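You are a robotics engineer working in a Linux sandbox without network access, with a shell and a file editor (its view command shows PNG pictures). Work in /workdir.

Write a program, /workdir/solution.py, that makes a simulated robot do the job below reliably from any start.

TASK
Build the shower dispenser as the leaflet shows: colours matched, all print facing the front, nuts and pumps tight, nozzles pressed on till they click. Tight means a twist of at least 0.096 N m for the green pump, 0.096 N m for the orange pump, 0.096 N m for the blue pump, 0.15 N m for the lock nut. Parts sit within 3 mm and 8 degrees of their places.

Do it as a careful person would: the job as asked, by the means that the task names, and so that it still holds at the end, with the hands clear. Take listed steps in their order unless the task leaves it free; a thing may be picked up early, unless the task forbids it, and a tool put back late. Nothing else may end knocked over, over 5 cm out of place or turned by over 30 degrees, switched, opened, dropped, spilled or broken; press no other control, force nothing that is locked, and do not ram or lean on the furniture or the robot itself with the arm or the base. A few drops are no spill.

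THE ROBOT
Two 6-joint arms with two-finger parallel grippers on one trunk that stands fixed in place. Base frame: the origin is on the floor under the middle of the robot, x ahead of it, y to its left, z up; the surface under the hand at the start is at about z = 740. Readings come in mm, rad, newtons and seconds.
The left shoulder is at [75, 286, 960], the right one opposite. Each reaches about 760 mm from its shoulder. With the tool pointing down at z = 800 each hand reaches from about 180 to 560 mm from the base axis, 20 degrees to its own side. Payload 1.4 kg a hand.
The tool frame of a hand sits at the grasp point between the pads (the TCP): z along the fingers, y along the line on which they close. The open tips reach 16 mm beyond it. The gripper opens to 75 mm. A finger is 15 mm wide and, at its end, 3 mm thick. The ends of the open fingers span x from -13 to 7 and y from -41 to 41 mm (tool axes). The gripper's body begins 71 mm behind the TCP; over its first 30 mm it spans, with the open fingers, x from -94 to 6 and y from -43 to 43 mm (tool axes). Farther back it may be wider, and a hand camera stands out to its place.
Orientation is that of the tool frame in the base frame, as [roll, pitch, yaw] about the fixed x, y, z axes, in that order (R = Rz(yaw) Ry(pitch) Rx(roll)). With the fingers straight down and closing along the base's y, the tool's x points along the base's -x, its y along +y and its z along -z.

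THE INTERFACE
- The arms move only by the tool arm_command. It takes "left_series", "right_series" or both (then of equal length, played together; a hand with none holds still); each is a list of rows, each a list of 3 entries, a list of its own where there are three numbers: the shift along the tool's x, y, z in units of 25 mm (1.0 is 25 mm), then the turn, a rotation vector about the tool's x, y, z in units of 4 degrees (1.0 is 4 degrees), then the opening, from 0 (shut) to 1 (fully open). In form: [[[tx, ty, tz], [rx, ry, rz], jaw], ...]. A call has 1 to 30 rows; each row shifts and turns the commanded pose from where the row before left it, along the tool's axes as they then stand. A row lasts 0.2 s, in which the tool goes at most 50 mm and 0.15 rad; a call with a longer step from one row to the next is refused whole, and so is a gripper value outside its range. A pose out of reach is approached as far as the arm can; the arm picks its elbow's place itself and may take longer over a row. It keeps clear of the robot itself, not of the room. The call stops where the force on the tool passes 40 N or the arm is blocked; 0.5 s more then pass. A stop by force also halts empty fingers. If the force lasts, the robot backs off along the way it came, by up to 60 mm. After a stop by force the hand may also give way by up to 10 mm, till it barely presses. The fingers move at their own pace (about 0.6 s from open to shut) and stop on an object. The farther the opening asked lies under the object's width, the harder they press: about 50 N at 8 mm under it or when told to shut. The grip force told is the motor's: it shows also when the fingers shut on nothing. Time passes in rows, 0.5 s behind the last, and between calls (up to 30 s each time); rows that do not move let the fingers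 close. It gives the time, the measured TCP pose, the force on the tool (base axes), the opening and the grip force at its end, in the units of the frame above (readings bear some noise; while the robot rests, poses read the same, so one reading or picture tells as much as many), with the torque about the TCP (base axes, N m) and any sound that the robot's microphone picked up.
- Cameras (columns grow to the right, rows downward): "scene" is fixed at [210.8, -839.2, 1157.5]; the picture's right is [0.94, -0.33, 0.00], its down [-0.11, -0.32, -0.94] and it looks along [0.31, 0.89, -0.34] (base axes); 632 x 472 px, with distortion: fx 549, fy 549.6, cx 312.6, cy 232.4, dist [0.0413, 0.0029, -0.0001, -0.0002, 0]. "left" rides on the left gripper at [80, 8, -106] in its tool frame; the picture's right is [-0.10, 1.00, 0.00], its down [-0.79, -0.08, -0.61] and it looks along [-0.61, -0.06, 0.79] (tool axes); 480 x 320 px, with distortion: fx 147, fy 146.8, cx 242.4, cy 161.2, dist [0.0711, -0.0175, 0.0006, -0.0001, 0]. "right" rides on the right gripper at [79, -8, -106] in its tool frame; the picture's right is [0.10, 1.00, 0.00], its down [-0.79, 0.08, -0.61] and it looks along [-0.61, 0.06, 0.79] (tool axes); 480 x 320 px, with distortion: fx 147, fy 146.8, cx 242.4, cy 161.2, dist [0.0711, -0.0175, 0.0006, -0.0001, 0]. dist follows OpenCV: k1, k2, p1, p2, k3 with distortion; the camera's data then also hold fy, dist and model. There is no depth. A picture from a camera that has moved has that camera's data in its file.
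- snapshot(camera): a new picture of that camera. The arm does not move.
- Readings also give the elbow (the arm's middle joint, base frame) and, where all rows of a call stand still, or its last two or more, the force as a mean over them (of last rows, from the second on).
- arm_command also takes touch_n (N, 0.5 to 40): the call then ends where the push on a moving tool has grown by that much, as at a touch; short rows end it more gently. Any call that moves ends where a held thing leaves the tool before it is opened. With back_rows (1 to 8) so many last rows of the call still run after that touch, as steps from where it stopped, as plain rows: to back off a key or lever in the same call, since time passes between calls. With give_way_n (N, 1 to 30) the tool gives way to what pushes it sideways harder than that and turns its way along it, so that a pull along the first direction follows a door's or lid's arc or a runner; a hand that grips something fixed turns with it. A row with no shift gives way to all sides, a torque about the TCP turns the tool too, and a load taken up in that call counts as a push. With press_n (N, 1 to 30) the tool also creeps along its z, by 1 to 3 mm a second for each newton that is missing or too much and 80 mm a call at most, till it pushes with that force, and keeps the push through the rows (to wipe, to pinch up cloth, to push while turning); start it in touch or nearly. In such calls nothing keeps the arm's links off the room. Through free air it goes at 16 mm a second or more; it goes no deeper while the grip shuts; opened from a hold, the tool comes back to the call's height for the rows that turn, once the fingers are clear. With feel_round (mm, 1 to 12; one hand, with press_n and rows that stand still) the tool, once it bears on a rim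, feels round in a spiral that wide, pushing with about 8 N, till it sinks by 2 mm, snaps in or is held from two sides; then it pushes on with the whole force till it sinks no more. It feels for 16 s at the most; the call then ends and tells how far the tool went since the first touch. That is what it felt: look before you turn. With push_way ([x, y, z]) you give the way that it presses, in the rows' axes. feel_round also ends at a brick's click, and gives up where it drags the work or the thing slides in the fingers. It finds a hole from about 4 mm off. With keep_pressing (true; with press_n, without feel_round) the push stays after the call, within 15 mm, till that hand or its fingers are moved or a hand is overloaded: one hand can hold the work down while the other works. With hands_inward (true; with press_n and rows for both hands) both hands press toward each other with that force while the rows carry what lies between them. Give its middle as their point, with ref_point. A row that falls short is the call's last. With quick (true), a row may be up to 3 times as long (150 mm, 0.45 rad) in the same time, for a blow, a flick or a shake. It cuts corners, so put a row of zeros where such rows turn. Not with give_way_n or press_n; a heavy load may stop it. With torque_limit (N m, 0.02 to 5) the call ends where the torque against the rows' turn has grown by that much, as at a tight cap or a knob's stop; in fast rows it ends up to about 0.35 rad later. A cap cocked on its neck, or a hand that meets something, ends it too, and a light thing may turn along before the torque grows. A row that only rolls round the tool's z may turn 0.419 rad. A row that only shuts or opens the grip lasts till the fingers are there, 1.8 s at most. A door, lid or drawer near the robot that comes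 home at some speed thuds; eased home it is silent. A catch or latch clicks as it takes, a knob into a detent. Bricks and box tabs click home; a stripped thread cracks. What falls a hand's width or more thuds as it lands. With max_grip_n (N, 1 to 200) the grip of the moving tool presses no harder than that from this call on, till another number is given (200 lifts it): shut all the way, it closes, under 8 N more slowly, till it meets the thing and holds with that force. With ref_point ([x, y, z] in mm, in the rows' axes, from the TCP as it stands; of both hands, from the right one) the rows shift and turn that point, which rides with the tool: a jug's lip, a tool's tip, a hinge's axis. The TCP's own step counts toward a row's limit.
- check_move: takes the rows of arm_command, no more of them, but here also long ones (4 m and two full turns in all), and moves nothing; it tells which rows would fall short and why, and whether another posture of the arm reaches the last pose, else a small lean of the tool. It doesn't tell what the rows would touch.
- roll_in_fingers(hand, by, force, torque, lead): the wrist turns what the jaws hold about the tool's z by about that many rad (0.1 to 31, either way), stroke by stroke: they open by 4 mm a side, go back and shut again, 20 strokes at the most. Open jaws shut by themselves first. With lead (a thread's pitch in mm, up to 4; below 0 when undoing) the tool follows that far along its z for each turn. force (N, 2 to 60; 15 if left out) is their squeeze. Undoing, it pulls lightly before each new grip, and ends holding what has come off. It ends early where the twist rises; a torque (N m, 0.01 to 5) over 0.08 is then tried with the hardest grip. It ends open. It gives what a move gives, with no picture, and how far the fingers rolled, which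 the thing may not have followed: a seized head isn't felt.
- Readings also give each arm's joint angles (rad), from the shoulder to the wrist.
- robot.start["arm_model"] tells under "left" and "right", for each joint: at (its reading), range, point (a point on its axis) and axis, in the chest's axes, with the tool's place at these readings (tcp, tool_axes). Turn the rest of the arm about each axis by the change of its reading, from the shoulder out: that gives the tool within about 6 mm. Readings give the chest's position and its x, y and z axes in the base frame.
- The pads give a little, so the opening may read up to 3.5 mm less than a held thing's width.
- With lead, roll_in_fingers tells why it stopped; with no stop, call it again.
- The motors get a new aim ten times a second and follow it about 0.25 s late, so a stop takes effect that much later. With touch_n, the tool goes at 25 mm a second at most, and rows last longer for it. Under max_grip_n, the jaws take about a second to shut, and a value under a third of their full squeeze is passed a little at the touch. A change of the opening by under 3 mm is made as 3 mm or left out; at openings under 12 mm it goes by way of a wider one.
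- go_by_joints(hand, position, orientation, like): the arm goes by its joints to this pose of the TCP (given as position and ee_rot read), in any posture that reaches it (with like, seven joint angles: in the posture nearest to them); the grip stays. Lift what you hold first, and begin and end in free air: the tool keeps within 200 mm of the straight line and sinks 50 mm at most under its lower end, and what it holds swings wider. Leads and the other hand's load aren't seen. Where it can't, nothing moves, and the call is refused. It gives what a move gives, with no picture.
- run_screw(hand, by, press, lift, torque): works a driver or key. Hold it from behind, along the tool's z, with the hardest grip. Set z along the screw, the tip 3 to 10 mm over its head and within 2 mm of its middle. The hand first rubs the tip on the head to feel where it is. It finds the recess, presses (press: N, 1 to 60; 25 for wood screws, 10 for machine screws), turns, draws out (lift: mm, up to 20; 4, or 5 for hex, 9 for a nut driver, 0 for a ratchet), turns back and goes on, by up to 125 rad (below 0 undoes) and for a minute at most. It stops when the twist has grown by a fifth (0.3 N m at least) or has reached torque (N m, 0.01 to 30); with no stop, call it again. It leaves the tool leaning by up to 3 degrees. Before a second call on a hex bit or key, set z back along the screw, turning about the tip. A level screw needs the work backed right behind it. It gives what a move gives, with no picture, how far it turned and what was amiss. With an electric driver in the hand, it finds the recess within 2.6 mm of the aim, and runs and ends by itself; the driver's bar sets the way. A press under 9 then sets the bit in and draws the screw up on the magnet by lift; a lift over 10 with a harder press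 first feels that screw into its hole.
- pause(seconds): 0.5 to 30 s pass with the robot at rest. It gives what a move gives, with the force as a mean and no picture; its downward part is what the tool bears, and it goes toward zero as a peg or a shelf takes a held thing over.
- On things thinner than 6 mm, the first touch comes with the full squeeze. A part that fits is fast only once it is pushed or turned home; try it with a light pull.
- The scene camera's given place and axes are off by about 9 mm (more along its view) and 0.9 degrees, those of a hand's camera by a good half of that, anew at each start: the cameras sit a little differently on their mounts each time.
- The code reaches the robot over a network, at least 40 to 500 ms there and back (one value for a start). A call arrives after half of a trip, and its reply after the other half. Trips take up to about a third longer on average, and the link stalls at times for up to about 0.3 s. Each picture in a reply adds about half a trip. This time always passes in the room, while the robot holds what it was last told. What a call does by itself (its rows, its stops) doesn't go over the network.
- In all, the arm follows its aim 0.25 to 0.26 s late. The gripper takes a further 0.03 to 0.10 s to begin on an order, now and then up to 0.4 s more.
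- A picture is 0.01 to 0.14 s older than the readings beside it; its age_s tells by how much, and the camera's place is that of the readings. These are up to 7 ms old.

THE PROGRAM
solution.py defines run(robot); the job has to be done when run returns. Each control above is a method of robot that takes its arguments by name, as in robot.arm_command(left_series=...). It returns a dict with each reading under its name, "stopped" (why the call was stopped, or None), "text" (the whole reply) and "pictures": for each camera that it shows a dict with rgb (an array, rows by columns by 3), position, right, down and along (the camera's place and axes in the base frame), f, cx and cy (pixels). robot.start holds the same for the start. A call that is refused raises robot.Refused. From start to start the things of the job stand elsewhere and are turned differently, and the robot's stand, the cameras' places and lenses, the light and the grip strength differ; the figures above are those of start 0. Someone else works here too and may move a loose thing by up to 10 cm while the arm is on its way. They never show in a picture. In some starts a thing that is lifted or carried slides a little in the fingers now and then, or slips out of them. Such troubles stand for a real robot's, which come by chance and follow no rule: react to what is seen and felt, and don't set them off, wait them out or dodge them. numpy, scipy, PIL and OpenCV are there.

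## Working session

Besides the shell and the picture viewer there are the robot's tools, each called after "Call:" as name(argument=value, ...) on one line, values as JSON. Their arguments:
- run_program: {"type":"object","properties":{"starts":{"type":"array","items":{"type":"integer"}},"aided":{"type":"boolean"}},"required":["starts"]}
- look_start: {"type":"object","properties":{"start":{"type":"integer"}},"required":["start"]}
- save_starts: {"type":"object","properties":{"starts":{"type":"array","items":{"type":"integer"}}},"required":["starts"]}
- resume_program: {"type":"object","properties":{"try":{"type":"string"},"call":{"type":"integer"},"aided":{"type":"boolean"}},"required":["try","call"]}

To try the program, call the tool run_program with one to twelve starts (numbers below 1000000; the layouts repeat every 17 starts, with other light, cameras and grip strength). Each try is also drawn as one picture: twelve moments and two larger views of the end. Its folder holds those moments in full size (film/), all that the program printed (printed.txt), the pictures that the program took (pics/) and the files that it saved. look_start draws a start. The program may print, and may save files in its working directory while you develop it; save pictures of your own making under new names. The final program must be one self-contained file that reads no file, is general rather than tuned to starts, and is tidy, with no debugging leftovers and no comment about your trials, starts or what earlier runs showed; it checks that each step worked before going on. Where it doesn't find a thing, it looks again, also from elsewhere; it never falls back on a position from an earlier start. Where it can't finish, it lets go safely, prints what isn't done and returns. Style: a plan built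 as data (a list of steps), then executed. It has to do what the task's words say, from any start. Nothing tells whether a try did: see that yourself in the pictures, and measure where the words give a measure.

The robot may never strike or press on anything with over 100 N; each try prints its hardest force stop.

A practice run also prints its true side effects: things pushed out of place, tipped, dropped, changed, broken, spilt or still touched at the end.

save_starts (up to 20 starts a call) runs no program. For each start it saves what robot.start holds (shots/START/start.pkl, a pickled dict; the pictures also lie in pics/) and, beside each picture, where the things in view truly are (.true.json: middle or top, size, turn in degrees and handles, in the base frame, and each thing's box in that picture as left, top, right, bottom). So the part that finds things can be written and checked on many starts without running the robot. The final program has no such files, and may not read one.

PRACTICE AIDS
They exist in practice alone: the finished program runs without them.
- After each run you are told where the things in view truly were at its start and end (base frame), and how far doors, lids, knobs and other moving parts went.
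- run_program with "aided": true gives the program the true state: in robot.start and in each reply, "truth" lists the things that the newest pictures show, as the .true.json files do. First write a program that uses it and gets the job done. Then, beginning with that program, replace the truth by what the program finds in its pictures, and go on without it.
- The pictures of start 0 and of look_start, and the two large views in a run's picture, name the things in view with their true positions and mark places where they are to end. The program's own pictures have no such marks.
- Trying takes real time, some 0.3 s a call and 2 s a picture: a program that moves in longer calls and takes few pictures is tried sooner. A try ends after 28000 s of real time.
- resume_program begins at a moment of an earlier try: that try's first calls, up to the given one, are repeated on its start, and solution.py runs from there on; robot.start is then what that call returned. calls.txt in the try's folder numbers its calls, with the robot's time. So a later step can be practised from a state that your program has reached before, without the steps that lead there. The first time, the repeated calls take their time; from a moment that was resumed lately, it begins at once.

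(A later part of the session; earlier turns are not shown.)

```bash
cd /workdir; cat src/g_map.py src/h_space.py
```

```text
# ---------------------------------------------------------------- the map

RESTING = np.array([8, 8, 0.2, 0.002, 0.002, 0.15])
LOOSE = np.array([8, 8, 6, 0.2, 0.2, 0.2])
SLIDE = np.array([0.2, 0.03, 0.45, 0.002, 0.01, 0.002])     # between the pads; z is up, y the closing line
MODEL_ERROR = np.diag(np.array([0.2, 0.2, 0.2, 0.002, 0.002, 0.002]) ** 2)
HALO = 0.3      # pixels by which all outlines of a thing may seem too wide or too narrow
Edges = namedtuple("Edges", "points ways weights contrasts ridges outward")


def copied(values):
    return {name: value.copy() if isinstance(value, np.ndarray) else value for name, value in values.items()}


class Map:
    """Where the things are and how the arms truly lie, estimated together in one Kalman filter."""

    def __init__(self, start):
        self.arms = [Arm(name, start, k * ARM_SPREAD.size) for k, name in enumerate(("left", "right"))]
        self.things = make_things(2 * ARM_SPREAD.size)
        self.spread = np.diag(np.r_[np.tile(ARM_SPREAD.ravel(), 2), np.ones(6 * len(self.things))] ** 2)
        self.random = np.random.default_rng(0)

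    def known(self, *without):
        return [thing for thing in self.things.values() if thing.known and thing.base.known and thing not in without]

    def put(self, thing, pose, spread, parent=None):
        """Takes the thing to be at this pose, to within this spread in its parent's axes."""
        thing.parent, thing.known = parent, True
        thing.local = pose if parent is None else inverse(parent.pose) @ pose
        self.spread[thing.slot, :] = self.spread[:, thing.slot] = 0
        self.loosen(thing, spread)

    def lose(self, thing):
        """Keeps a thing's last pose only as a hint for the search."""
        thing.local, thing.parent, thing.known = thing.pose, None, False
        thing.votes = np.zeros_like(thing.votes)

    def remember(self):
        nodes = [self, *self.arms, *self.things.values()]
        return [(node, copied(vars(node))) for node in nodes]

    @staticmethod
    def recall(memory):
        for node, values in memory:
            vars(node).update(copied(values))

    def in_sight(self, eye, points):
        """Which of the points no known thing hides from the eye."""
        rays, depth = unit(points - eye), np.inf
        for thing in self.known():
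            depth = np.minimum(depth, thing.kind.cast(apply(inverse(thing.pose), eye), rays @ thing.pose[:3, :3])[0])
        return depth > norm(points - eye) - 2

    def loosen(self, thing, spread):
        self.spread[thing.slot, thing.slot] += np.square(spread)

    def loosen_held(self, thing, spread):
        """Lets a held thing slide between the pads and swing about them."""
        up = unit(thing.parent.pose[2, :3] * [1, 0, 1])
        ways = lever(thing.local[:3, 3] - PAD) @ np.kron(np.eye(2), np.c_[np.cross(Y, up), Y, up]) * spread
        self.spread[np.ix_(thing.slot, thing.slot)] += ways @ ways.T

    def effects(self, node):
        """How each unknown shifts and turns a thing or a tool, about the room's origin."""
        matrix = np.zeros((6, len(self.spread)))
        if isinstance(node, Arm):
            matrix[:, node.slot] = node.effects(node.tool_at, node.q)
        elif node is not None:
            axes = np.eye(3) if node.parent is None else node.parent.pose[:3, :3]
            matrix = self.effects(node.parent)
            matrix[:, node.slot] = lever(-node.pose[:3, 3]) @ np.kron(np.eye(2), axes)
        return matrix

    def absorb(self, change):
        for arm in self.arms:
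            arm.errors = arm.errors + change[arm.slot].reshape(ARM_SPREAD.shape)
        for thing in self.known():
            thing.local = nudged(thing.local, change[thing.slot])

    def enter(self, picture):
        """Forgets what held only for the posture of this arm's last picture."""
        arm = picture.arm
        keep, slot = np.exp(-norm(picture.q - arm.last_look) / 0.7), arm.slot.reshape(-1, 6)[WOBBLE]
        arm.last_look = picture.q
        arm.errors[WOBBLE] *= keep
        self.spread[slot, :] *= keep
        self.spread[:, slot] *= keep
        self.spread[slot, slot] += (1 - keep ** 2) * ARM_SPREAD[WOBBLE] ** 2
        picture.place()

    # ------------------------------------------------------------ searching by paint

    def scores(self, thing, backdrops, poses):
        """How well the paints in the pictures agree with the thing at each pose, at most 1."""
        parts = [part for part in self.things.values()
                 if part is thing or (part.base is thing and not thing.known and part.kind.radius > 60)]
        agreement, seen = np.sum([backdrop.evidence(part.kind, poses @ inverse(thing.pose) @ part.pose)
                                  for part in parts for backdrop in backdrops], 0)
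        scores = agreement / (seen + 0.2 * np.sqrt(len(backdrops)))
        return scores - (thing.kind.faces_us & (poses[:, 0, 1] < 0.5))

    def best_pose(self, thing, backdrops, poses, jitter, scales=(0.5, 0.3, 0.17, 0.1)):
        """The pose that agrees best with the pictures, starting from these; and its score."""
        middle = frame(thing.kind.middle)
        for scale in (*scales, 0):
            scores = self.scores(thing, backdrops, poses)
            order = np.argsort(-scores)[:12]
            best = poses[order[0]], scores[order[0]]
            steps = scale * self.random.standard_normal((25, len(order), 6)) @ jitter
            steps[0] = 0
            poses = (nudged(poses[order] @ middle, steps) @ inverse(middle)).reshape(-1, 4, 4)
        return best

    def search_resting(self, thing, backdrops, rest_, radius):
        """Looks for the thing in one of its ways of resting, within this radius of its last place."""
        mark, spots = thing.kind.marks[0], [np.zeros((0, 3))]
        centre = apply(rest_, mark.centre)
        for backdrop in backdrops:
            rays = backdrop.picture.rays(np.argwhere(backdrop.open_map(mark.paint)[::2, ::2] > 50)[:, ::-1] * 2.0)
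            eye, rays = backdrop.picture.pose[:3, 3], rays[rays[:, 2] < -0.1]
            points = eye + rays * (centre[2] - eye[2]) / rays[:, 2:]
            on_table = (np.abs(points[:, :2] - [550, 0]) < [400, 680]).all(1)
            spots.append(points[on_table & (norm((points - thing.middle)[:, :2]) < radius + thing.kind.radius)])
        cells, votes = np.unique((np.vstack(spots) / 8).round() * 8 * [1, 1, 0], axis=0, return_counts=True)
        if not len(cells):
            return None, 0
        count = int(np.clip(12 * len(cells), 400, 2500))
        chosen = cells[self.random.choice(len(cells), count, p=np.sqrt(votes) / np.sqrt(votes).sum())]
        poses = frame(chosen, about(Z, self.random.uniform(0, 2 * np.pi, count))) @ frame(-centre * [1, 1, 0]) @ rest_
        jitter = np.diag([8 + thing.kind.radius / 5, 8 + thing.kind.radius / 5, 0, 0, 0, 0.6])
        pose, _ = self.best_pose(thing, backdrops, poses, jitter)
        turned = nudged(pose @ frame(mark.centre), np.outer(np.arange(0, 360, 3) * DEG, np.eye(6)[5]))
        return self.best_pose(thing, backdrops, turned @ frame(-mark.centre), jitter / 4)

    def search_anyhow(self, thing, backdrops, radius):
        """Looks for the thing in any pose, where several pictures show its paint with nothing to explain it."""
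        mark, span = thing.kind.marks[0], np.arange(-radius, radius, 5)
        points = np.float32(grid(thing.middle[0] + span, thing.middle[1] + span, TABLE + np.arange(3, 190, 5)))
        votes = sum(backdrop.paint_at(mark.paint, points, norm(points - backdrop.picture.pose[:3, 3]) + 6)
                    for backdrop in backdrops)
        points = points[votes > max(1.3, 0.7 * votes.max())]
        if not len(points):
            return None, 0
        spots = points[self.random.choice(len(points), 100)]
        spots[::2] = [points[norm(points - spot) < norm(np.ptp(mark.points, axis=0))].mean(0) for spot in spots[::2]]
        turns = Rotation.random(3000, random_state=self.random).as_matrix()
        poses = frame(spots.repeat(30, 0), turns) @ frame(-mark.centre)
        jitter = np.diag([8, 8, 8, 0.6, 0.6, 0.6])
        pose, _ = self.best_pose(thing, backdrops, poses, jitter, (0.7, 0.5, 0.4, 0.3, 0.2))
        turned = frame(apply(pose, mark.centre), turns) @ frame(-mark.centre)
        return self.best_pose(thing, backdrops, np.concatenate([[pose], turned]), jitter, (0.4, 0.3, 0.2, 0.12, 0.07))

    # ------------------------------------------------------------ measuring by edges

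    def edge_points(self, picture, thing):
        """Points along those lines of the thing that show in the picture."""
        pose, eye = thing.pose, picture.pose[:3, 3]
        start, end, styles = thing.kind.lines(apply(inverse(pose), eye))
        lengths = np.minimum(norm(picture.pixels(apply(pose, start)) - picture.pixels(apply(pose, end))), 300) / 2.5
        counts = np.maximum(lengths.round(), 1).astype(int)
        points, line = subdivide(start, end, counts)
        ways, styles, weights = unit(end - start)[line], styles[line], np.minimum(lengths / counts, 1)[line]
        pixels, normals, _ = self.edge_geometry(picture, pose, points, ways)
        probes = pixels + normals * np.array([0, -0.7, 0.7, -2.5, 2.5])[:, None, None]
        depth, paint, hand = picture.cast(np.clip(probes, -50, picture.size + 50), self.known())
        keep = picture.shows(pixels) & (depth[0] > norm(apply(pose, points) - eye) - 0.8)
        keep &= (hand[1:3] == hand[3:]).all(0)
        keep &= (paint[1] != paint[2]) | (styles != Shape.EDGE) | (paint[1] == PAINTS.index("steel"))
        outward = np.sign(depth[2] - depth[1]) * (np.abs(depth[2] - depth[1]) > 8) * (styles == Shape.EDGE)
        values = points, ways, weights, CONTRASTS[paint[1], paint[2]], styles == Shape.RIDGE, outward
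        return Edges(*[value[keep] for value in values])

    @staticmethod
    def edge_geometry(picture, pose, points, ways):
        """Pixels and normals of edge points, and how a step of the thing moves them along the normals."""
        placed = apply(pose, points)
        pixels = picture.pixels(placed)
        slopes = (picture.pixels(placed + 0.01 * np.eye(3)[:, None]) - pixels) / 0.01
        normals = unit(np.einsum("kna,nk->na", slopes, ways @ pose[:3, :3].T))[:, ::-1] * [1, -1]
        pull = np.einsum("kna,na->nk", slopes, normals)
        return pixels, normals, np.c_[pull, np.cross(placed - pose[:3, 3], pull)]

    def fit(self, picture, thing, prior):
        """Moves the thing onto its edges in the picture; gives the fit's quality and its normal equations."""
        expected = thing.pose
        to_local = np.eye(4) if thing.parent is None else inverse(thing.parent.pose)
        edges = self.edge_points(picture, thing)
        if edges.weights.sum() < 6:
            return None
        slopes = self.edge_geometry(picture, expected, edges.points, edges.ways)[2]
        doubt = np.sqrt(((slopes @ prior) * slopes).sum(1).mean())
        if doubt > 2:
            at_middle = lever(thing.middle - expected[:3, 3])
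            jitter = 1.3 * np.linalg.cholesky(at_middle @ prior @ at_middle.T + 1e-9 * np.eye(6)).T
            steps = self.random.standard_normal((int(min(40 * doubt ** 2, 1200)), 6)) @ jitter
            poses = nudged(expected @ frame(thing.kind.middle), steps) @ frame(-thing.kind.middle)
            backdrop = Backdrop(picture, self.known(thing))
            thing.local = to_local @ self.best_pose(thing, [backdrop], poses, jitter)[0]
        prior = np.pad(prior, (0, 1)) + np.diag([0] * 6 + [HALO ** 2])
        for k, reach in enumerate([3, 3, 2, 2, 1.3, 1.3, 0.9, 0.9][0 if doubt > 2 else 3 if doubt > 0.9 else 5:]):
            if doubt > 0.9 and k % 2 == (doubt <= 2):
                edges = self.edge_points(picture, thing)
                if edges.weights.sum() < 6:
                    return None
            pixels, normals, slopes = self.edge_geometry(picture, thing.pose, edges.points, edges.ways)
            offsets, clarity = picture.edge_offsets(pixels, normals, edges.contrasts, edges.ridges, reach)
            slopes, step = np.c_[slopes, edges.outward], np.r_[step_between(expected, thing.pose), 0]
            offsets += slopes @ step
            trust = clarity * edges.weights / np.sqrt(1 + edges.weights.sum() / 60) / (0.55 * reach) ** 2
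            for _ in range(4):
                weighted = slopes.T * trust / (1 + ((offsets - slopes @ step) / (0.8 * reach)) ** 2) ** 2
                information, pull = weighted @ slopes, weighted @ offsets
                step = np.linalg.solve(np.eye(7) + prior @ information, prior @ pull)
            thing.local = to_local @ nudged(expected, step[:6])
        quality = (clarity * edges.weights) @ (np.abs(offsets - slopes @ step) < 0.8) / edges.weights.sum()
        shared = information[:6, 6] / (information[6, 6] + HALO ** -2)
        return quality, information[:6, :6] - np.outer(shared, information[6, :6]), pull[:6] - shared * pull[6]

    def measure(self, picture, thing, least=0.42):
        """Corrects the map by the thing's edges. Gives the fit's quality, or None if too little is in view."""
        if not len(thing.kind.edges) or not picture.shows(picture.pixels(thing.middle), -100):
            return None
        link = self.effects(thing)
        link[:, picture.arm.slot] -= picture.arm.effects(picture.arm.camera_at, picture.q)
        link = lever(thing.pose[:3, 3]) @ link
        prior, before = link @ self.spread @ link.T, thing.local
        result = self.fit(picture, thing, prior + MODEL_ERROR)
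        thing.local = before
        if result is None:
            return None
        quality, information, pull = result
        damping = np.linalg.inv(np.eye(6) + information @ (prior + MODEL_ERROR))
        surprise = (damping @ pull) @ (prior + MODEL_ERROR) @ (damping @ pull)
        if quality >= least and surprise < 40:
            gain = self.spread @ link.T @ damping
            self.spread -= gain @ information @ link @ self.spread
            self.spread = (self.spread + self.spread.T) / 2
            self.absorb(gain @ pull)
            picture.place()
            return quality
        return 0.0

    def take_in(self, picture, *wanted):
        """Measures the known things in a picture, these first; gives the quality of each one's fit."""
        self.enter(picture)
        others = sorted(self.known(*wanted), key=lambda thing: -len(thing.kind.marks) * thing.kind.radius)
        fits = {thing: self.measure(picture, thing, thing.kind.least if thing in wanted else 0.6) for thing in [*wanted, *others]}
        for thing in fits:
            if fits[thing] and thing.base is thing:
                self.read_sign(picture, thing)
        return fits

    def take_in_held(self, picture, load, *wanted):
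        """The same with a load among the wanted things, which may have slid or swung in the fingers."""
        memory, trials = self.remember(), []
        for slide, doubt in ((1, 0), (8, 0.09), (25, 0.13)):
            if max((trial[0] for trial in trials), default=0) < 0.9 - doubt:
                self.recall(memory)
                self.loosen_held(load, SLIDE * slide ** np.array([1, 0.5, 1, 0.5, 1, 0.5]))
                fits = self.take_in(picture, *wanted)
                trials.append((fits[load] - doubt if fits[load] else -doubt, fits, self.remember()))
        _, fits, memory = max(trials, key=lambda trial: trial[0])
        self.recall(memory)
        picture.place()
        return fits

    def read_sign(self, picture, thing):
        """Lets a picture vote on which way round a thing is, and turns the thing's frame to the best twin."""
        sign, eye = thing.kind.sign, picture.pose[:3, 3]
        if sign is None or norm(eye - thing.middle) > sign.reach:
            return
        for twin, pose in enumerate(thing.pose @ sign.twins):
            to_eye, colours = apply(inverse(pose), eye) - sign.inner.mean(0), []
            facing = unit(to_eye) @ sign.normal
            for probes, share in ((sign.inner, 0.5), (sign.outer, 0.25)) if facing > 0.35 else ():
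                points = apply(pose, probes)
                pixels = picture.pixels(points)
                seen = picture.shows(pixels)
                seen[seen] = picture.cast(pixels[seen], self.known())[0] > norm(eye - points[seen]) - 2
                if seen.mean() >= share:
                    colours.append(sample(picture.raw, pixels[seen]).mean(0) * picture.gain / SHADES[1])
            if len(colours) == 2:
                weight = min(1, 0.6 * facing * sign.reach / norm(to_eye)) ** 2
                thing.votes[twin] = np.clip(thing.votes[twin] + weight * sign.test(*colours), -2, 2)
        thing.turn_to(thing.votes.argmax() if thing.votes.max() > thing.votes[0] + 0.25 else 0)

    # ------------------------------------------------------------ finding

    def guesses(self, thing, backdrops, radius, usual, likely):
        """Poses that the paints suggest, each with its score, its spread and how far-fetched it is."""
        found = [(pose, self.scores(thing, backdrops, pose[None])[0] + 0.15, LOOSE / 5, 0) for pose in likely]
        for k, rest_ in enumerate(thing.kind.rests[:1 if usual else None]):
            guess = self.search_resting(thing, backdrops, rest_, radius)
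            found.append((*guess, RESTING if len(backdrops) > 1 else RESTING * [3, 3, 1, 1, 1, 1], 0.03 * (k > 0)))
            if not usual and len(backdrops) > 1:
                found.append((*guess, LOOSE, 0.1))
        if not usual and len(backdrops) > 1 and radius < 300:
            found.append((*self.search_anyhow(thing, backdrops, radius), LOOSE, 0.1))
        return found

    def bears_out(self, thing, pictures):
        """Measures a thing in all pictures; gives the fits' mean quality, or zero if too many fail."""
        fits = []
        for picture in sorted(pictures, key=lambda picture: norm(picture.pose[:3, 3] - thing.middle)):
            self.enter(picture)
            fits.append(self.measure(picture, thing, thing.kind.least + 0.1))
        fits = np.array([fit for fit in fits if fit is not None] or [not len(thing.kind.edges)])
        return fits.mean() * (np.mean(fits > 0) >= 0.4)

    def find(self, thing, pictures, least=0.3, radius=np.inf, usual=False, likely=()):
        """Searches the pictures for a thing and checks it by its edges; says whether it is known now.

        With usual, only its usual way of resting is tried; likely poses are tried as well."""
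        self.lose(thing)
        for picture in pictures:
            picture.place()
        backdrops, hint = [Backdrop(picture, self.known()) for picture in pictures], thing.pose
        guesses, trials = self.guesses(thing, backdrops, radius, usual, likely), [(0, self.remember())]
        least = max(least, max(guess[1] for guess in guesses) - 0.2)
        for pose, score, spread, doubt in guesses:
            if score >= least:
                self.put(thing, pose, spread)
                if quality := self.bears_out(thing, pictures):
                    trials.append((quality + score - doubt, self.remember()))
                self.recall(trials[0][1])
        self.recall(max(trials, key=lambda trial: trial[0])[1])
        if thing.known:
            thing.turn_like(hint)
            for picture in pictures:
                picture.place()
                self.read_sign(picture, thing)
        return thing.known


# ---------------------------------------------------------------- free space

PLATFORM_EDGE, PLATFORM_TOP = 168.0, 865.0


@functools.lru_cache(40)
def hand_skin(side, opening):
    """Points on the hand, closer together towards the fingertips."""
    solids = hand_solids(side, opening)
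    return np.vstack([solid.skin(5 if solid.centre[2] > -20 else 9) for solid in solids]).astype(np.float32)


@functools.cache
def kind_skin(kind):
    return np.vstack([solid.skin(7) for solid in kind.solids]).astype(np.float32)


class Space:
    """A height map of the things on the table, widened by several margins."""
    CELL, CORNER, CELLS = 2.0, np.array([60.0, -760.0]), np.array([450, 760])
    MARGINS = np.array([1, 3, 6, 10, 16, 50])

    def __init__(self, things):
        height = np.zeros(self.CELLS, np.float32)
        height[:int((PLATFORM_EDGE - self.CORNER[0]) / self.CELL)] = PLATFORM_TOP
        for thing in things:
            for solid in thing.kind.solids:
                self.stamp(height, solid, thing.pose)
        self.maps = []
        for margin in self.MARGINS:
            disc = cv2.getStructuringElement(cv2.MORPH_ELLIPSE, [2 * int(margin / self.CELL) + 1] * 2)
            self.maps.append(cv2.dilate(height, disc) + np.float32(margin))
        self.maps = np.array(self.maps).reshape(len(self.MARGINS), -1)

    def stamp(self, height, solid, pose):
        corners = (apply(pose, solid.corners)[:, :2] - self.CORNER) / self.CELL
        low, high = np.clip([corners.min(0) - 1, corners.max(0) + 2], 0, self.CELLS).astype(int)
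        cells = grid(np.arange(low[0], high[0]), np.arange(low[1], high[1]))
        planes = solid.planes @ inverse(pose)
        outside = ((cells + 0.5) * self.CELL + self.CORNER) @ planes[:, :2].T + planes[:, 3] - 0.8
        level = -outside / np.where(np.abs(planes[:, 2]) < 1e-6, 1e-6, planes[:, 2])
        top = np.where(planes[:, 2] > -1e-6, level, np.inf).min(1)
        there = top > np.where(planes[:, 2] > -1e-6, TABLE, level).max(1)
        np.maximum.at(height, tuple(cells[there].T), top[there] - 0.8)

    def cells(self, points):
        cells = np.clip((points[..., :2] - self.CORNER) / self.CELL, 0, self.CELLS - 1).astype(np.int32)
        return cells[..., 0] * self.CELLS[1] + cells[..., 1]

    def room(self, poses, points):
        """For each pose, the widest margin that these points keep; 0 where they touch."""
        room = np.zeros(len(poses))
        for rows in np.array_split(np.arange(len(poses)), 1 + len(poses) // 200):
            placed = apply(poses[rows].astype(np.float32), points)
            cells, z = self.cells(placed), placed[..., 2]
            clear = z.min(1, initial=np.inf) > TABLE + 0.8
            for margin, height in zip(self.MARGINS[:-1], self.maps):
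                clear[clear] = (z[clear] > height[cells[clear]]).all(1)
                room[rows[clear]] = margin
        return room

    def arm_room(self, arm, q, points):
        """The same for postures of an arm, with its wrist and forearm."""
        joints = chain(arm.root, q)[1]
        links = np.stack([joints[:, 4], joints[:, 3], joints[:, 2:4].mean(1)], 1)
        clear = (links[..., 2] > np.maximum(self.maps[-1][self.cells(links)], TABLE + 50)).all(1)
        return self.room(arm.tool_at(q), points) * clear

    def route(self, arm, start, goal, points):
        """Postures to pass from one posture to another with these points of the hand and its load."""
        @functools.cache
        def room_between(a, b):
            a, b = np.array(a), np.array(b)
            q = np.linspace(a, b, 2 + int(np.abs(b - a) @ [500, 450, 350, 250, 200, 150] / 14))
            return self.arm_room(arm, q[1:], points).min()

        def ways_out(q):
            pose = arm.tool_at(q)
            inward = unit((arm.root - pose[:3, 3]) * [1, 1, 0])
            sideways = np.array([0 * X, 50 * inward, 120 * inward, -60 * inward, -90 * X])
            found = arm.joints_for(shifted(pose, np.vstack([sideways + rise * Z for rise in (0, 35, 70, 110, 160, 220)])))
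            return [q, *found[1:][leeway(found[1:]) > 0.04]]

        ends = np.maximum(self.arm_room(arm, np.array([start, goal]), points), 0)
        hubs = [[], *[[np.r_[yaw, HOME[1:5], roll]] for yaw, roll in ((start[0], start[5]), (goal[0], goal[5]))]]
        routes = [np.array([start, a, *hub, b, goal]) for a in ways_out(start) for b in ways_out(goal) for hub in hubs]
        routes.sort(key=lambda route: norm(np.diff(route, axis=0) * [4, 4, 3, 2, 2, 1]).sum())
        for margin in (16, 10, 6, 3):
            for route in routes:
                needs = [min(margin, ends[0]), *[margin] * (len(route) - 3), min(margin, ends[1])]
                if all(norm(b - a) < 1e-9 or room_between(tuple(a), tuple(b)) >= need
                       for a, b, need in zip(route, route[1:], needs)):
                    return [b for a, b in zip(route, route[1:]) if norm(b - a) > 1e-9]
        raise Trouble(f"no free way for the {arm.name} arm")
```

```bash
cd /workdir; cat src/i_rig.py src/j_carry.py src/k_find.py
```

```text
# ---------------------------------------------------------------- moving and looking

EMPTY = 5.5     # shut fingers that read less hold a thin thing or none


def push(force=(0, 0, 0), torque=(0, 0, 0)):
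    return np.r_[force, torque].astype(float)


class Rig:
    """The robot's controls, with the soft joints' lag made up for."""

    def __init__(self, robot):
        self.robot, self.map = robot, Map(robot.start)
        self.arms, self.things = self.map.arms, self.map.things
        self.busy, self.astray, self.clicked, self.picture, self.fits = self.arms[0], True, False, None, {}

    def call(self, control, **arguments):
        try:
            reply = getattr(self.robot, control)(**arguments)
        except self.robot.Refused as refusal:
            raise Trouble(f"{control} was refused: {refusal}") from None
        self.clicked |= any(sound in reply["text"] for sound in ("click", "snap"))
        stopped, before = reply["stopped"], [arm.opening for arm in self.arms]
        for arm in self.arms:
            arm.read(reply)
        for arm, opening in zip(self.arms, before):
            load = self.held(arm)
            if load and arm.opening < EMPTY and (opening >= EMPTY or (arm is self.busy and "left the tool" in str(stopped))):
                self.map.lose(load)
                raise Trouble(f"the {load.name} slipped out of the fingers")
        if stopped:
            raise Trouble(f"the arm was stopped: {stopped}")

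    def held(self, arm):
        return next((thing for thing in self.map.known() if thing.parent is arm), None)

    def look(self, arm, *wanted):
        """Takes a picture and corrects the map by it; says whether all wanted things were where expected."""
        self.picture = Picture(self.robot.snapshot(camera=arm.name)["pictures"][arm.name], arm)
        arm.q = self.picture.q
        self.fits = self.map.take_in(self.picture, *wanted)
        return all(self.fits[thing] for thing in wanted)

    def send(self, arm, aims, jaws=None, **options):
        """Sends one row for each of these aims of the joints."""
        poses = chain(arm.root, np.array([arm.aim, *aims]))[0]
        steps = inverse(poses[:-1]) @ poses[1:]
        rows = list(map(list, zip((steps[:, :3, 3] / 25).round(9).tolist(), (turn_of(steps) / 4 / DEG).round(9).tolist(),
                                  jaws or [arm.jaw] * len(steps))))
        for part in np.array_split(np.arange(len(rows)), 1 + (len(rows) - 1) // 30):
            self.astray = True
            self.call("arm_command", **{f"{arm.name}_series": rows[part[0]:part[-1] + 1]}, **options)
            arm.aim, self.astray = aims[part[-1]], False

    def rebase(self):
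        """Makes the robot's aims and the ones reckoned here the same again, after a stop."""
        for arm in self.arms if self.astray else ():
            pose, arm.aim = chain(arm.root, arm.q)[0], arm.q
            self.call("go_by_joints", hand=arm.name, position=pose[:3, 3].tolist(),
                      orientation=Rotation.from_matrix(pose[:3, :3]).as_euler("xyz").tolist())
        self.astray = False

    def lead(self, arm, path, wrench):
        """How far the aims must lie beyond the joints to exert this wrench at the pads and bear the load."""
        load = self.held(arm)
        wrench = wrench + push(Z * load.kind.weight) if load else wrench
        return load_torques(arm.root, path, wrench, apply(chain(arm.root, path)[0], PAD)) / STIFFNESS + arm.droop

    def follow(self, arm, path, lead):
        """Sends a path of joint angles with this lead, and puts in rows where a step would be too long."""
        self.rebase()
        aims = np.vstack([arm.aim, path + lead])
        poses = chain(arm.root, aims)[0]
        steps = step_between(poses[:-1], poses[1:])
        counts = np.maximum(norm(steps[:, :3]) / 47, norm(steps[:, 3:]) / 0.145).astype(int) + 1
        self.send(arm, np.vstack([np.linspace(a, b, n + 1)[1:] for a, b, n in zip(aims, aims[1:], counts)]))

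    def drag_along(self, arm, path, wrench=push()):
        """Follows a path with the aims ahead by what the joints' friction takes."""
        rates = np.diff(np.vstack([arm.q, path]), axis=0)
        self.follow(arm, path, self.lead(arm, path, wrench) + FRICTION * np.tanh(rates / 0.0005))

    @staticmethod
    def pace(poses, speed):
        """Shares of the way along these poses, one for each row, with a soft start and stop."""
        steps = step_between(poses[:-1], poses[1:])
        rows = len(steps) * max(norm(steps[:, :3]).max() / (0.2 * speed), norm(steps[:, 3:]).max() / 0.135)
        count = int(rows + min(rows, 1.2)) + 1
        pace = np.minimum(np.minimum(np.arange(1, count + 1) / 1.7, np.arange(count, 0, -1) / 2.2), 1)
        return np.cumsum(pace) / pace.sum()

    def drive(self, arm, goals, speed=215):
        """Moves the joints straight through these readings; speed is in mm a second."""
        legs = [start + np.outer(self.pace(chain(arm.root, np.linspace(start, end, 9))[0], speed), end - start)
                for start, end in zip([arm.q, *goals], goals)]
        if legs:
            self.drag_along(arm, np.vstack(legs))

    def line(self, arm, pose, shares):
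        path = arm.joints_for(between(arm.pose, pose, shares))
        if leeway(path[-1]) < 0:
            raise Trouble(f"the {arm.name} arm cannot reach that far")
        return path

    def glide(self, arm, pose, speed=100, wrench=push()):
        """Moves the tool in a straight line."""
        self.drag_along(arm, self.line(arm, pose, self.pace(np.array([arm.pose, pose]), speed)), wrench)

    def ease(self, arm, pose, speed=40, wrench=push()):
        """Moves the tool in a straight line with a dying tremble, which frees the joints from their friction."""
        shares = np.r_[self.pace(np.array([arm.pose, pose]), speed), np.ones(4)]
        shares = np.r_[shares, np.ones(max(9 - len(shares), 0))]
        left = np.arange(len(shares))[::-1]
        tremble = np.minimum(0.55 + 0.15 * left, 1.7) * (-1) ** left * (left > 0)
        path = self.line(arm, pose, shares)
        self.follow(arm, path, self.lead(arm, path, np.outer(shares, wrench)) + np.outer(tremble, FRICTION))

    def settle(self, arm, pose, speed=40):
        """Eases to a pose in free air, and learns by how much the joints fall short there."""
        self.ease(arm, pose, speed)
        if abs(arm.pose[2, 3] - pose[2, 3]) < 6:
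            arm.droop = np.clip(arm.droop + 0.6 * (arm.joints_for(pose) - arm.q), -2 * FRICTION, 2 * FRICTION)

    def scrub(self, arm, pose, sideways, down):
        """Holds the aim at a pose and pushes down and all round in a spiral, with these forces."""
        angles = np.arange(14) * 2 * np.pi / 4.6
        swell = sideways * np.interp(np.arange(14), [0, 7, 10, 13], [0.4, 1, 1, 0])
        twist = swell * np.sin(0.63 * angles) * self.held(arm).kind.corners[:, 0].max() / 1000
        wrenches = np.c_[swell * np.cos(angles), swell * np.sin(angles), np.full(14, -down), np.outer(twist, Z)]
        path = np.tile(arm.joints_for(pose), (14, 1))
        self.follow(arm, path, self.lead(arm, path, wrenches))

    def relax(self, arm):
        """Aims the joints where they are, so that the hand pushes no more."""
        self.follow(arm, np.linspace(arm.aim, arm.q, 3)[1:], 0)

    def grip(self, arm, opening, newtons=200):
        self.rebase()
        arm.jaw = float(np.clip(opening / 75, 0, 1))
        self.send(arm, [arm.aim], max_grip_n=newtons)

    def skin(self, arm):
        """Points on the hand and on what it holds."""
        load = self.held(arm)
        points = hand_skin(arm.side, round(arm.opening if load else max(arm.opening, 75 * arm.jaw)))
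        return points if load is None else np.vstack([points, apply(load.local, kind_skin(load.kind))], dtype=np.float32)

    def space(self, *without):
        return Space([thing for thing in self.map.known(*without) if thing.parent not in self.arms])

    def travel(self, arm, goal):
        """Takes the other arm out of the way, and goes round all things to a posture."""
        self.busy, other, arm.droop = arm, self.arms[arm.side > 0], 0.0
        if np.abs(other.q - other.resting).max() > 0.1:
            self.drive(other, self.space().route(other, other.q, other.resting, self.skin(other)))
        self.drive(arm, self.space().route(arm, arm.q, goal, self.skin(arm)))


# ---------------------------------------------------------------- choosing grasps

TAKING_GAP, LEAVING_GAP, HOVER = 8.0, 4.0, 45.0
REGRASP_COST = 6.0
Carry = namedtuple("Carry", "arm grasp pose goal")


def strain(arm, tools, lift):
    """How awkward these tool poses are for the arm, there and that much higher; infinite out of reach."""
    q = arm.joints_for(np.array([tools, shifted(tools, lift * Z)]))
    margins = np.minimum(q - LOWEST, HIGHEST - q)
    cost = (2 * np.exp(-margins / 0.14).sum(-1) + 0.3 * q[..., 4] ** 2 + 0.1 * q[..., 5] ** 2).max(0)
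    cost += (norm((tools[..., :3, 3] - arm.root)[..., :2]) / 600) ** 3
    camera_clear = apply(tools, [88, 0, -120])[..., 2] > TABLE + 24
    return np.where((margins.min((0, -1)) > 0.07) & camera_clear, cost, np.inf)


def crowding(room):
    """The cost of having no more room than this."""
    return np.select([room >= 10, room >= 6, room >= 3, room >= 1], [0, 0.2, 0.8, 3], np.inf)


def lift_for(space, kind, pose):
    """How far a thing must rise from a pose to be clear of all others."""
    lifts = np.arange(HOVER, 140, 10)
    return lifts[np.argmax(space.room(shifted(pose, np.outer(lifts, Z)), kind_skin(kind)) >= 10)]


def parking(space, kind, area, rests, allowed=None):
    """Poses on free spots of the table, spread over the area (two corners) and in all turns."""
    spots = grid(np.arange(max(area[0, 0], 270), min(area[1, 0], 540), 15), np.arange(*area[:, 1], 15))
    spots = spots[space.maps[-1][space.cells(spots)] < TABLE]
    spots, chosen = spots[allowed(spots)] if allowed else spots, []
    for spot in spots[np.argsort(np.abs(spots[:, 0] - 370) + 0.25 * np.abs(spots[:, 1]))]:
        if len(chosen) < 14 and all(norm(spot - other) > 75 for other in chosen):
            chosen.append(spot)
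    poses = np.array([frame([*spot, 0], about(Z, yaw)) @ frame(-apply(rest_, kind.middle) * [1, 1, 0]) @ rest_
                      for spot in chosen for yaw in np.arange(12) * 30 * DEG for rest_ in rests]).reshape(-1, 4, 4)
    return poses[space.room(shifted(poses, 2 * Z), kind_skin(kind)) >= 16]


class Carrier:
    """Finds the cheapest chain of carries that takes a thing to one of its goals, by way of the table."""

    def __init__(self, arms, space, thing, goals, parks, goal_costs=0.0):
        self.space, self.thing, self.goals = space, thing, len(goals)
        self.holds = [(arm, grasp) for arm in arms for grasp in thing.kind.grasps]
        self.in_hand = thing.parent in arms
        if self.in_hand:
            self.holds.append((thing.parent, Grasp(inverse(thing.local), thing.parent.opening, 0.0)))
        self.poses = np.concatenate([[thing.pose], goals, parks])
        self.grasps = np.array([grasp.pose for _, grasp in self.holds])
        self.costs = np.tile([grasp.cost / 2 for _, grasp in self.holds], (len(self.poses), 1))
        self.costs[1:1 + self.goals] += np.reshape(goal_costs, (-1, 1))
        lifts = [lift_for(space, thing.kind, pose) for pose in self.poses[:2]]
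        lifts = [lifts[0]] + [lifts[1]] * self.goals + [HOVER] * len(parks)
        for arm in arms:
            columns = np.flatnonzero([holder is arm for holder, _ in self.holds])
            for costs, pose, lift in zip(self.costs, self.poses, lifts):
                costs[columns] += strain(arm, pose @ self.grasps[columns], lift)
        for tool in thing.tried:
            self.costs[0] += 3 * np.exp(-(norm(step_between(tool, thing.pose @ self.grasps) * [1, 1, 1, 30, 30, 30]) / 15) ** 2)
        self.checked = np.zeros(self.costs.shape, bool)
        if self.in_hand:
            self.costs[0], self.costs[0, -1], self.checked[0] = np.inf, 0, True

    def check(self, row, column):
        """Adds the cost of crowding at a pose, for this hold and the best others of its kind."""
        arm, width = self.holds[column][0], self.holds[column][1].width
        alike = np.array([holder is arm and grasp.width == width for holder, grasp in self.holds])
        columns = np.flatnonzero(alike & ~self.checked[row] & np.isfinite(self.costs[row]))
        gap = LEAVING_GAP if 0 < row <= self.goals else TAKING_GAP
        q = arm.joints_for(self.poses[row] @ self.grasps[columns])
        self.costs[row, columns] += crowding(self.space.arm_room(arm, q, hand_skin(arm.side, round(width + 2 * gap))))
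        self.checked[row, columns] = True

    def cheapest(self):
        """The cheapest chain by the costs known so far, as rows and columns: take, set, take, ... set."""
        totals, origins = [self.costs[0]], []
        for _ in range(3):
            arrivals = self.costs + totals[-1]
            departures = self.costs + arrivals.min(1)[:, None] + REGRASP_COST
            departures[:1 + self.goals] = departures[:, len(self.holds) - self.in_hand:] = np.inf
            totals.append(departures.min(0))
            origins.append((departures.argmin(0), arrivals.argmin(1)))
        ends = np.array(totals)[:, None] + self.costs[1:1 + self.goals]
        stage, goal, column = np.unravel_index(ends.argmin(), ends.shape)
        if not np.isfinite(ends.min()):
            return None
        links = [(goal + 1, column)]
        for rows, columns in origins[:stage][::-1]:
            row = rows[column]
            links, column = [(row, columns[row]), (row, column), *links], columns[row]
        return [(0, column), *links]

    def first_carry(self):
        """The first carry of the cheapest chain that has room; its goal is None if it ends on the way."""
        while links := self.cheapest():
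            unchecked = [link for link in links if not self.checked[link]]
            if not unchecked:
                row, column = links[1]
                return Carry(*self.holds[column], self.poses[row], row - 1 if row <= self.goals else None)
            self.check(*unchecked[0])
        return None


# ---------------------------------------------------------------- finding things

# Place of the tool, heading, pitch and roll, for the left arm; the right arm's are mirrored.
SURVEY = [((275, 330, 975), 0, -8, 0), ((340, 390, 965), 15, 0, 75), ((420, 310, 975), 5, 18, 0),
          ((345, 250, 960), -5, 0, -75), ((405, 70, 975), -25, 18, 0), ((290, 90, 980), -15, -8, 0),
          ((350, 140, 960), -25, 0, 65)]
SECOND_SURVEY = [((380, 60, 960), -30, 5, -60), ((470, 200, 965), -10, 25, 70), ((330, 440, 965), 20, 0, -70),
                 ((450, 430, 975), 25, 25, 0), ((300, 220, 950), -15, -15, 40)]
LOOKOUTS = (240, -140, 820, -25, -15, -100), (600, 520, 1000, 25, 50, 100)      # the same, least and most
SEARCH_SPOTS = [(0, 0, 140)] * 5 + [(-90, 0, 240), (0, 120, 240), (90, 0, 240), (0, -120, 240)]     # x, y and radius
MOVED = np.array([2, 2, 0.2, 0.005, 0.005, 0.04])


class Finder(Rig):
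    """Looks for the things, at the start and whenever one is not where it was."""

    def views(self, arm, views):
        mirror = np.array([1, arm.side, 1])
        return [arm.joints_for(aimed(place * mirror, heading * arm.side, pitch, roll * arm.side))
                for place, heading, pitch, roll in views]

    def survey(self):
        """Looks at the table from many sides with both hands, and finds all things."""
        for arm in self.arms:
            self.drive(arm, [arm.resting])
        pictures, things, fits = [], self.things, defaultdict(list)
        flasks = [things[f"{colour} flask"] for colour in COLOURS]
        for views in (SURVEY, SECOND_SURVEY):
            for arm in self.arms:
                for q in self.views(arm, views):
                    with contextlib.suppress(Trouble):
                        self.travel(arm, q)
                    self.look(arm)
                    pictures.append(self.picture)
                    for thing in (things["stand"], things["bar"], *flasks):
                        if not thing.known:
                            self.map.find(thing, [self.picture], least=0.42, usual=True)
                        elif self.fits[thing] is not None:
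                            fits[thing].append(self.fits[thing])
            for thing in fits:
                if np.mean(fits[thing]) < 0.3:
                    self.map.lose(thing)
            fits.clear()
            for usual, thing in itertools.product((True, False), [things["leaflet"], things["rack"], *flasks, things["holder"], *things.values()]):
                if not thing.known and thing.kind.marks:
                    self.map.find(thing, pictures, least=0.16 if thing is things["holder"] else 0.25, usual=usual)
            if things["bar"].known:
                self.map.put(things["cradle"], shifted(things["bar"].pose, -10 * Z), RESTING / 10)
            if all(thing.known for thing in things.values()):
                break
        places = np.array([thing.middle[:2] for thing in self.map.known()]).reshape(-1, 2)
        self.area = np.array([places.min(0, initial=300), places.max(0, initial=0)])

    def postures(self):
        """For each arm, many postures to look from."""
        found = {}
        for arm in self.arms:
            x, y, z, heading, pitch, roll = self.map.random.uniform(*LOOKOUTS, (12000, 6)).T
            outward = np.arctan2(y * arm.side - arm.root[1], x - arm.root[0]) / DEG
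            q = arm.joints_for(aimed(np.c_[x, y * arm.side, z], outward + heading, pitch, roll))
            found[arm] = q[leeway(q) > 0.15]
        return found

    def lookouts(self, arm, target, normal, earlier):
        """Cost, arm, posture and eye of the best free views of a point: near, against its normal, and new."""
        q = self.postures[arm]
        tools, cameras = arm.tool_at(q), arm.camera_at(q)
        x, y, z = apply(inverse(cameras), target).T
        to_eye = cameras[:, :3, 3] - target
        facing = np.ones(len(q)) if normal is None else unit(to_eye) @ normal
        costs = norm(to_eye) / 100 + 2 * (1 - facing) + 0.3 * norm(q - arm.q) + (arm is not self.busy)
        for picture in earlier:
            costs += 3 * np.exp((unit(to_eye) @ unit(picture.pose[:3, 3] - target) - 1) / 0.15)
        good = (np.abs(x) < 0.9 * z) & (np.abs(y + 0.45 * z) < 0.3 * z) & (facing > 0.45) & (norm(to_eye) > 120)
        if not all(thing.known for thing in self.things.values() if thing.kind.grasps):
            good &= np.minimum(tools[:, 2, 3], cameras[:, 2, 3]) > TABLE + 165
        best = np.flatnonzero(good)[np.argsort(costs[good])][:250]
        best = best[self.space().arm_room(arm, q[best], self.skin(arm)) >= 16][:60]
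        return [(costs[k], arm, q[k], cameras[k, :3, 3]) for k in best]

    def go_to_view(self, points, normal=None, earlier=()):
        """Takes an empty hand to where its camera shows these points; says whether there is such a place."""
        choices = [choice for arm in self.arms if not self.held(arm) for choice in self.lookouts(arm, points.mean(0), normal, earlier)]
        choices = (choice for choice in sorted(choices, key=lambda choice: choice[0]) if self.map.in_sight(choice[3], points).mean() > 0.7)
        for _, arm, q, _ in itertools.islice(choices, 3):
            with contextlib.suppress(Trouble):
                self.travel(arm, q)
                return True
        return False

    def inspect(self, thing):
        """Looks at those sides of a thing that may bear its sign, until it is sure which one does."""
        sign = thing.kind.sign
        for pose in (thing.pose @ sign.twins)[thing.votes[0] - thing.votes <= SURE]:
            if not thing.sure and self.go_to_view(apply(pose, sign.inner[::3]), pose[:3, :3] @ sign.normal):
                self.is_there(self.busy, thing)

    def search(self, thing, pictures=(), likely=()):
        """Finds a thing anew: round its last place first, then farther and farther from it."""
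        pictures, last = list(pictures), thing.middle
        if pictures and self.map.find(thing, pictures, least=0.42, radius=120):
            return
        self.map.lose(thing)
        space = self.space()
        for x, y, radius in SEARCH_SPOTS:
            spot = last + [x, y, 0]
            spot[2] = max(space.maps[2][space.cells(spot)], TABLE) + 10
            if self.go_to_view(spot[None], earlier=pictures):
                self.look(self.busy)
                pictures.append(self.picture)
                if len(pictures) > 2 and self.map.find(thing, pictures, least=0.28, radius=radius, likely=likely):
                    return
        for arm in self.arms:
            if not self.held(arm):
                for q in self.views(arm, SURVEY):
                    self.travel(arm, q)
                    self.look(arm)
                    pictures.append(self.picture)
                if self.map.find(thing, pictures[-len(SURVEY):], least=0.25):
                    return
        raise Trouble(f"the {thing.name} was not found")

    def is_there(self, arm, thing):
        """Looks whether a loose thing still is about where it was, and finds it anew if not."""
        self.map.loosen(thing, MOVED)
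        if self.look(arm, thing):
            return True
        self.map.loosen(thing, LOOSE * [1, 1, 0.2, 0.3, 0.3, 1])
        if self.map.take_in(self.picture, thing)[thing]:
            return True
        self.search(thing, [self.picture])
        return False
```

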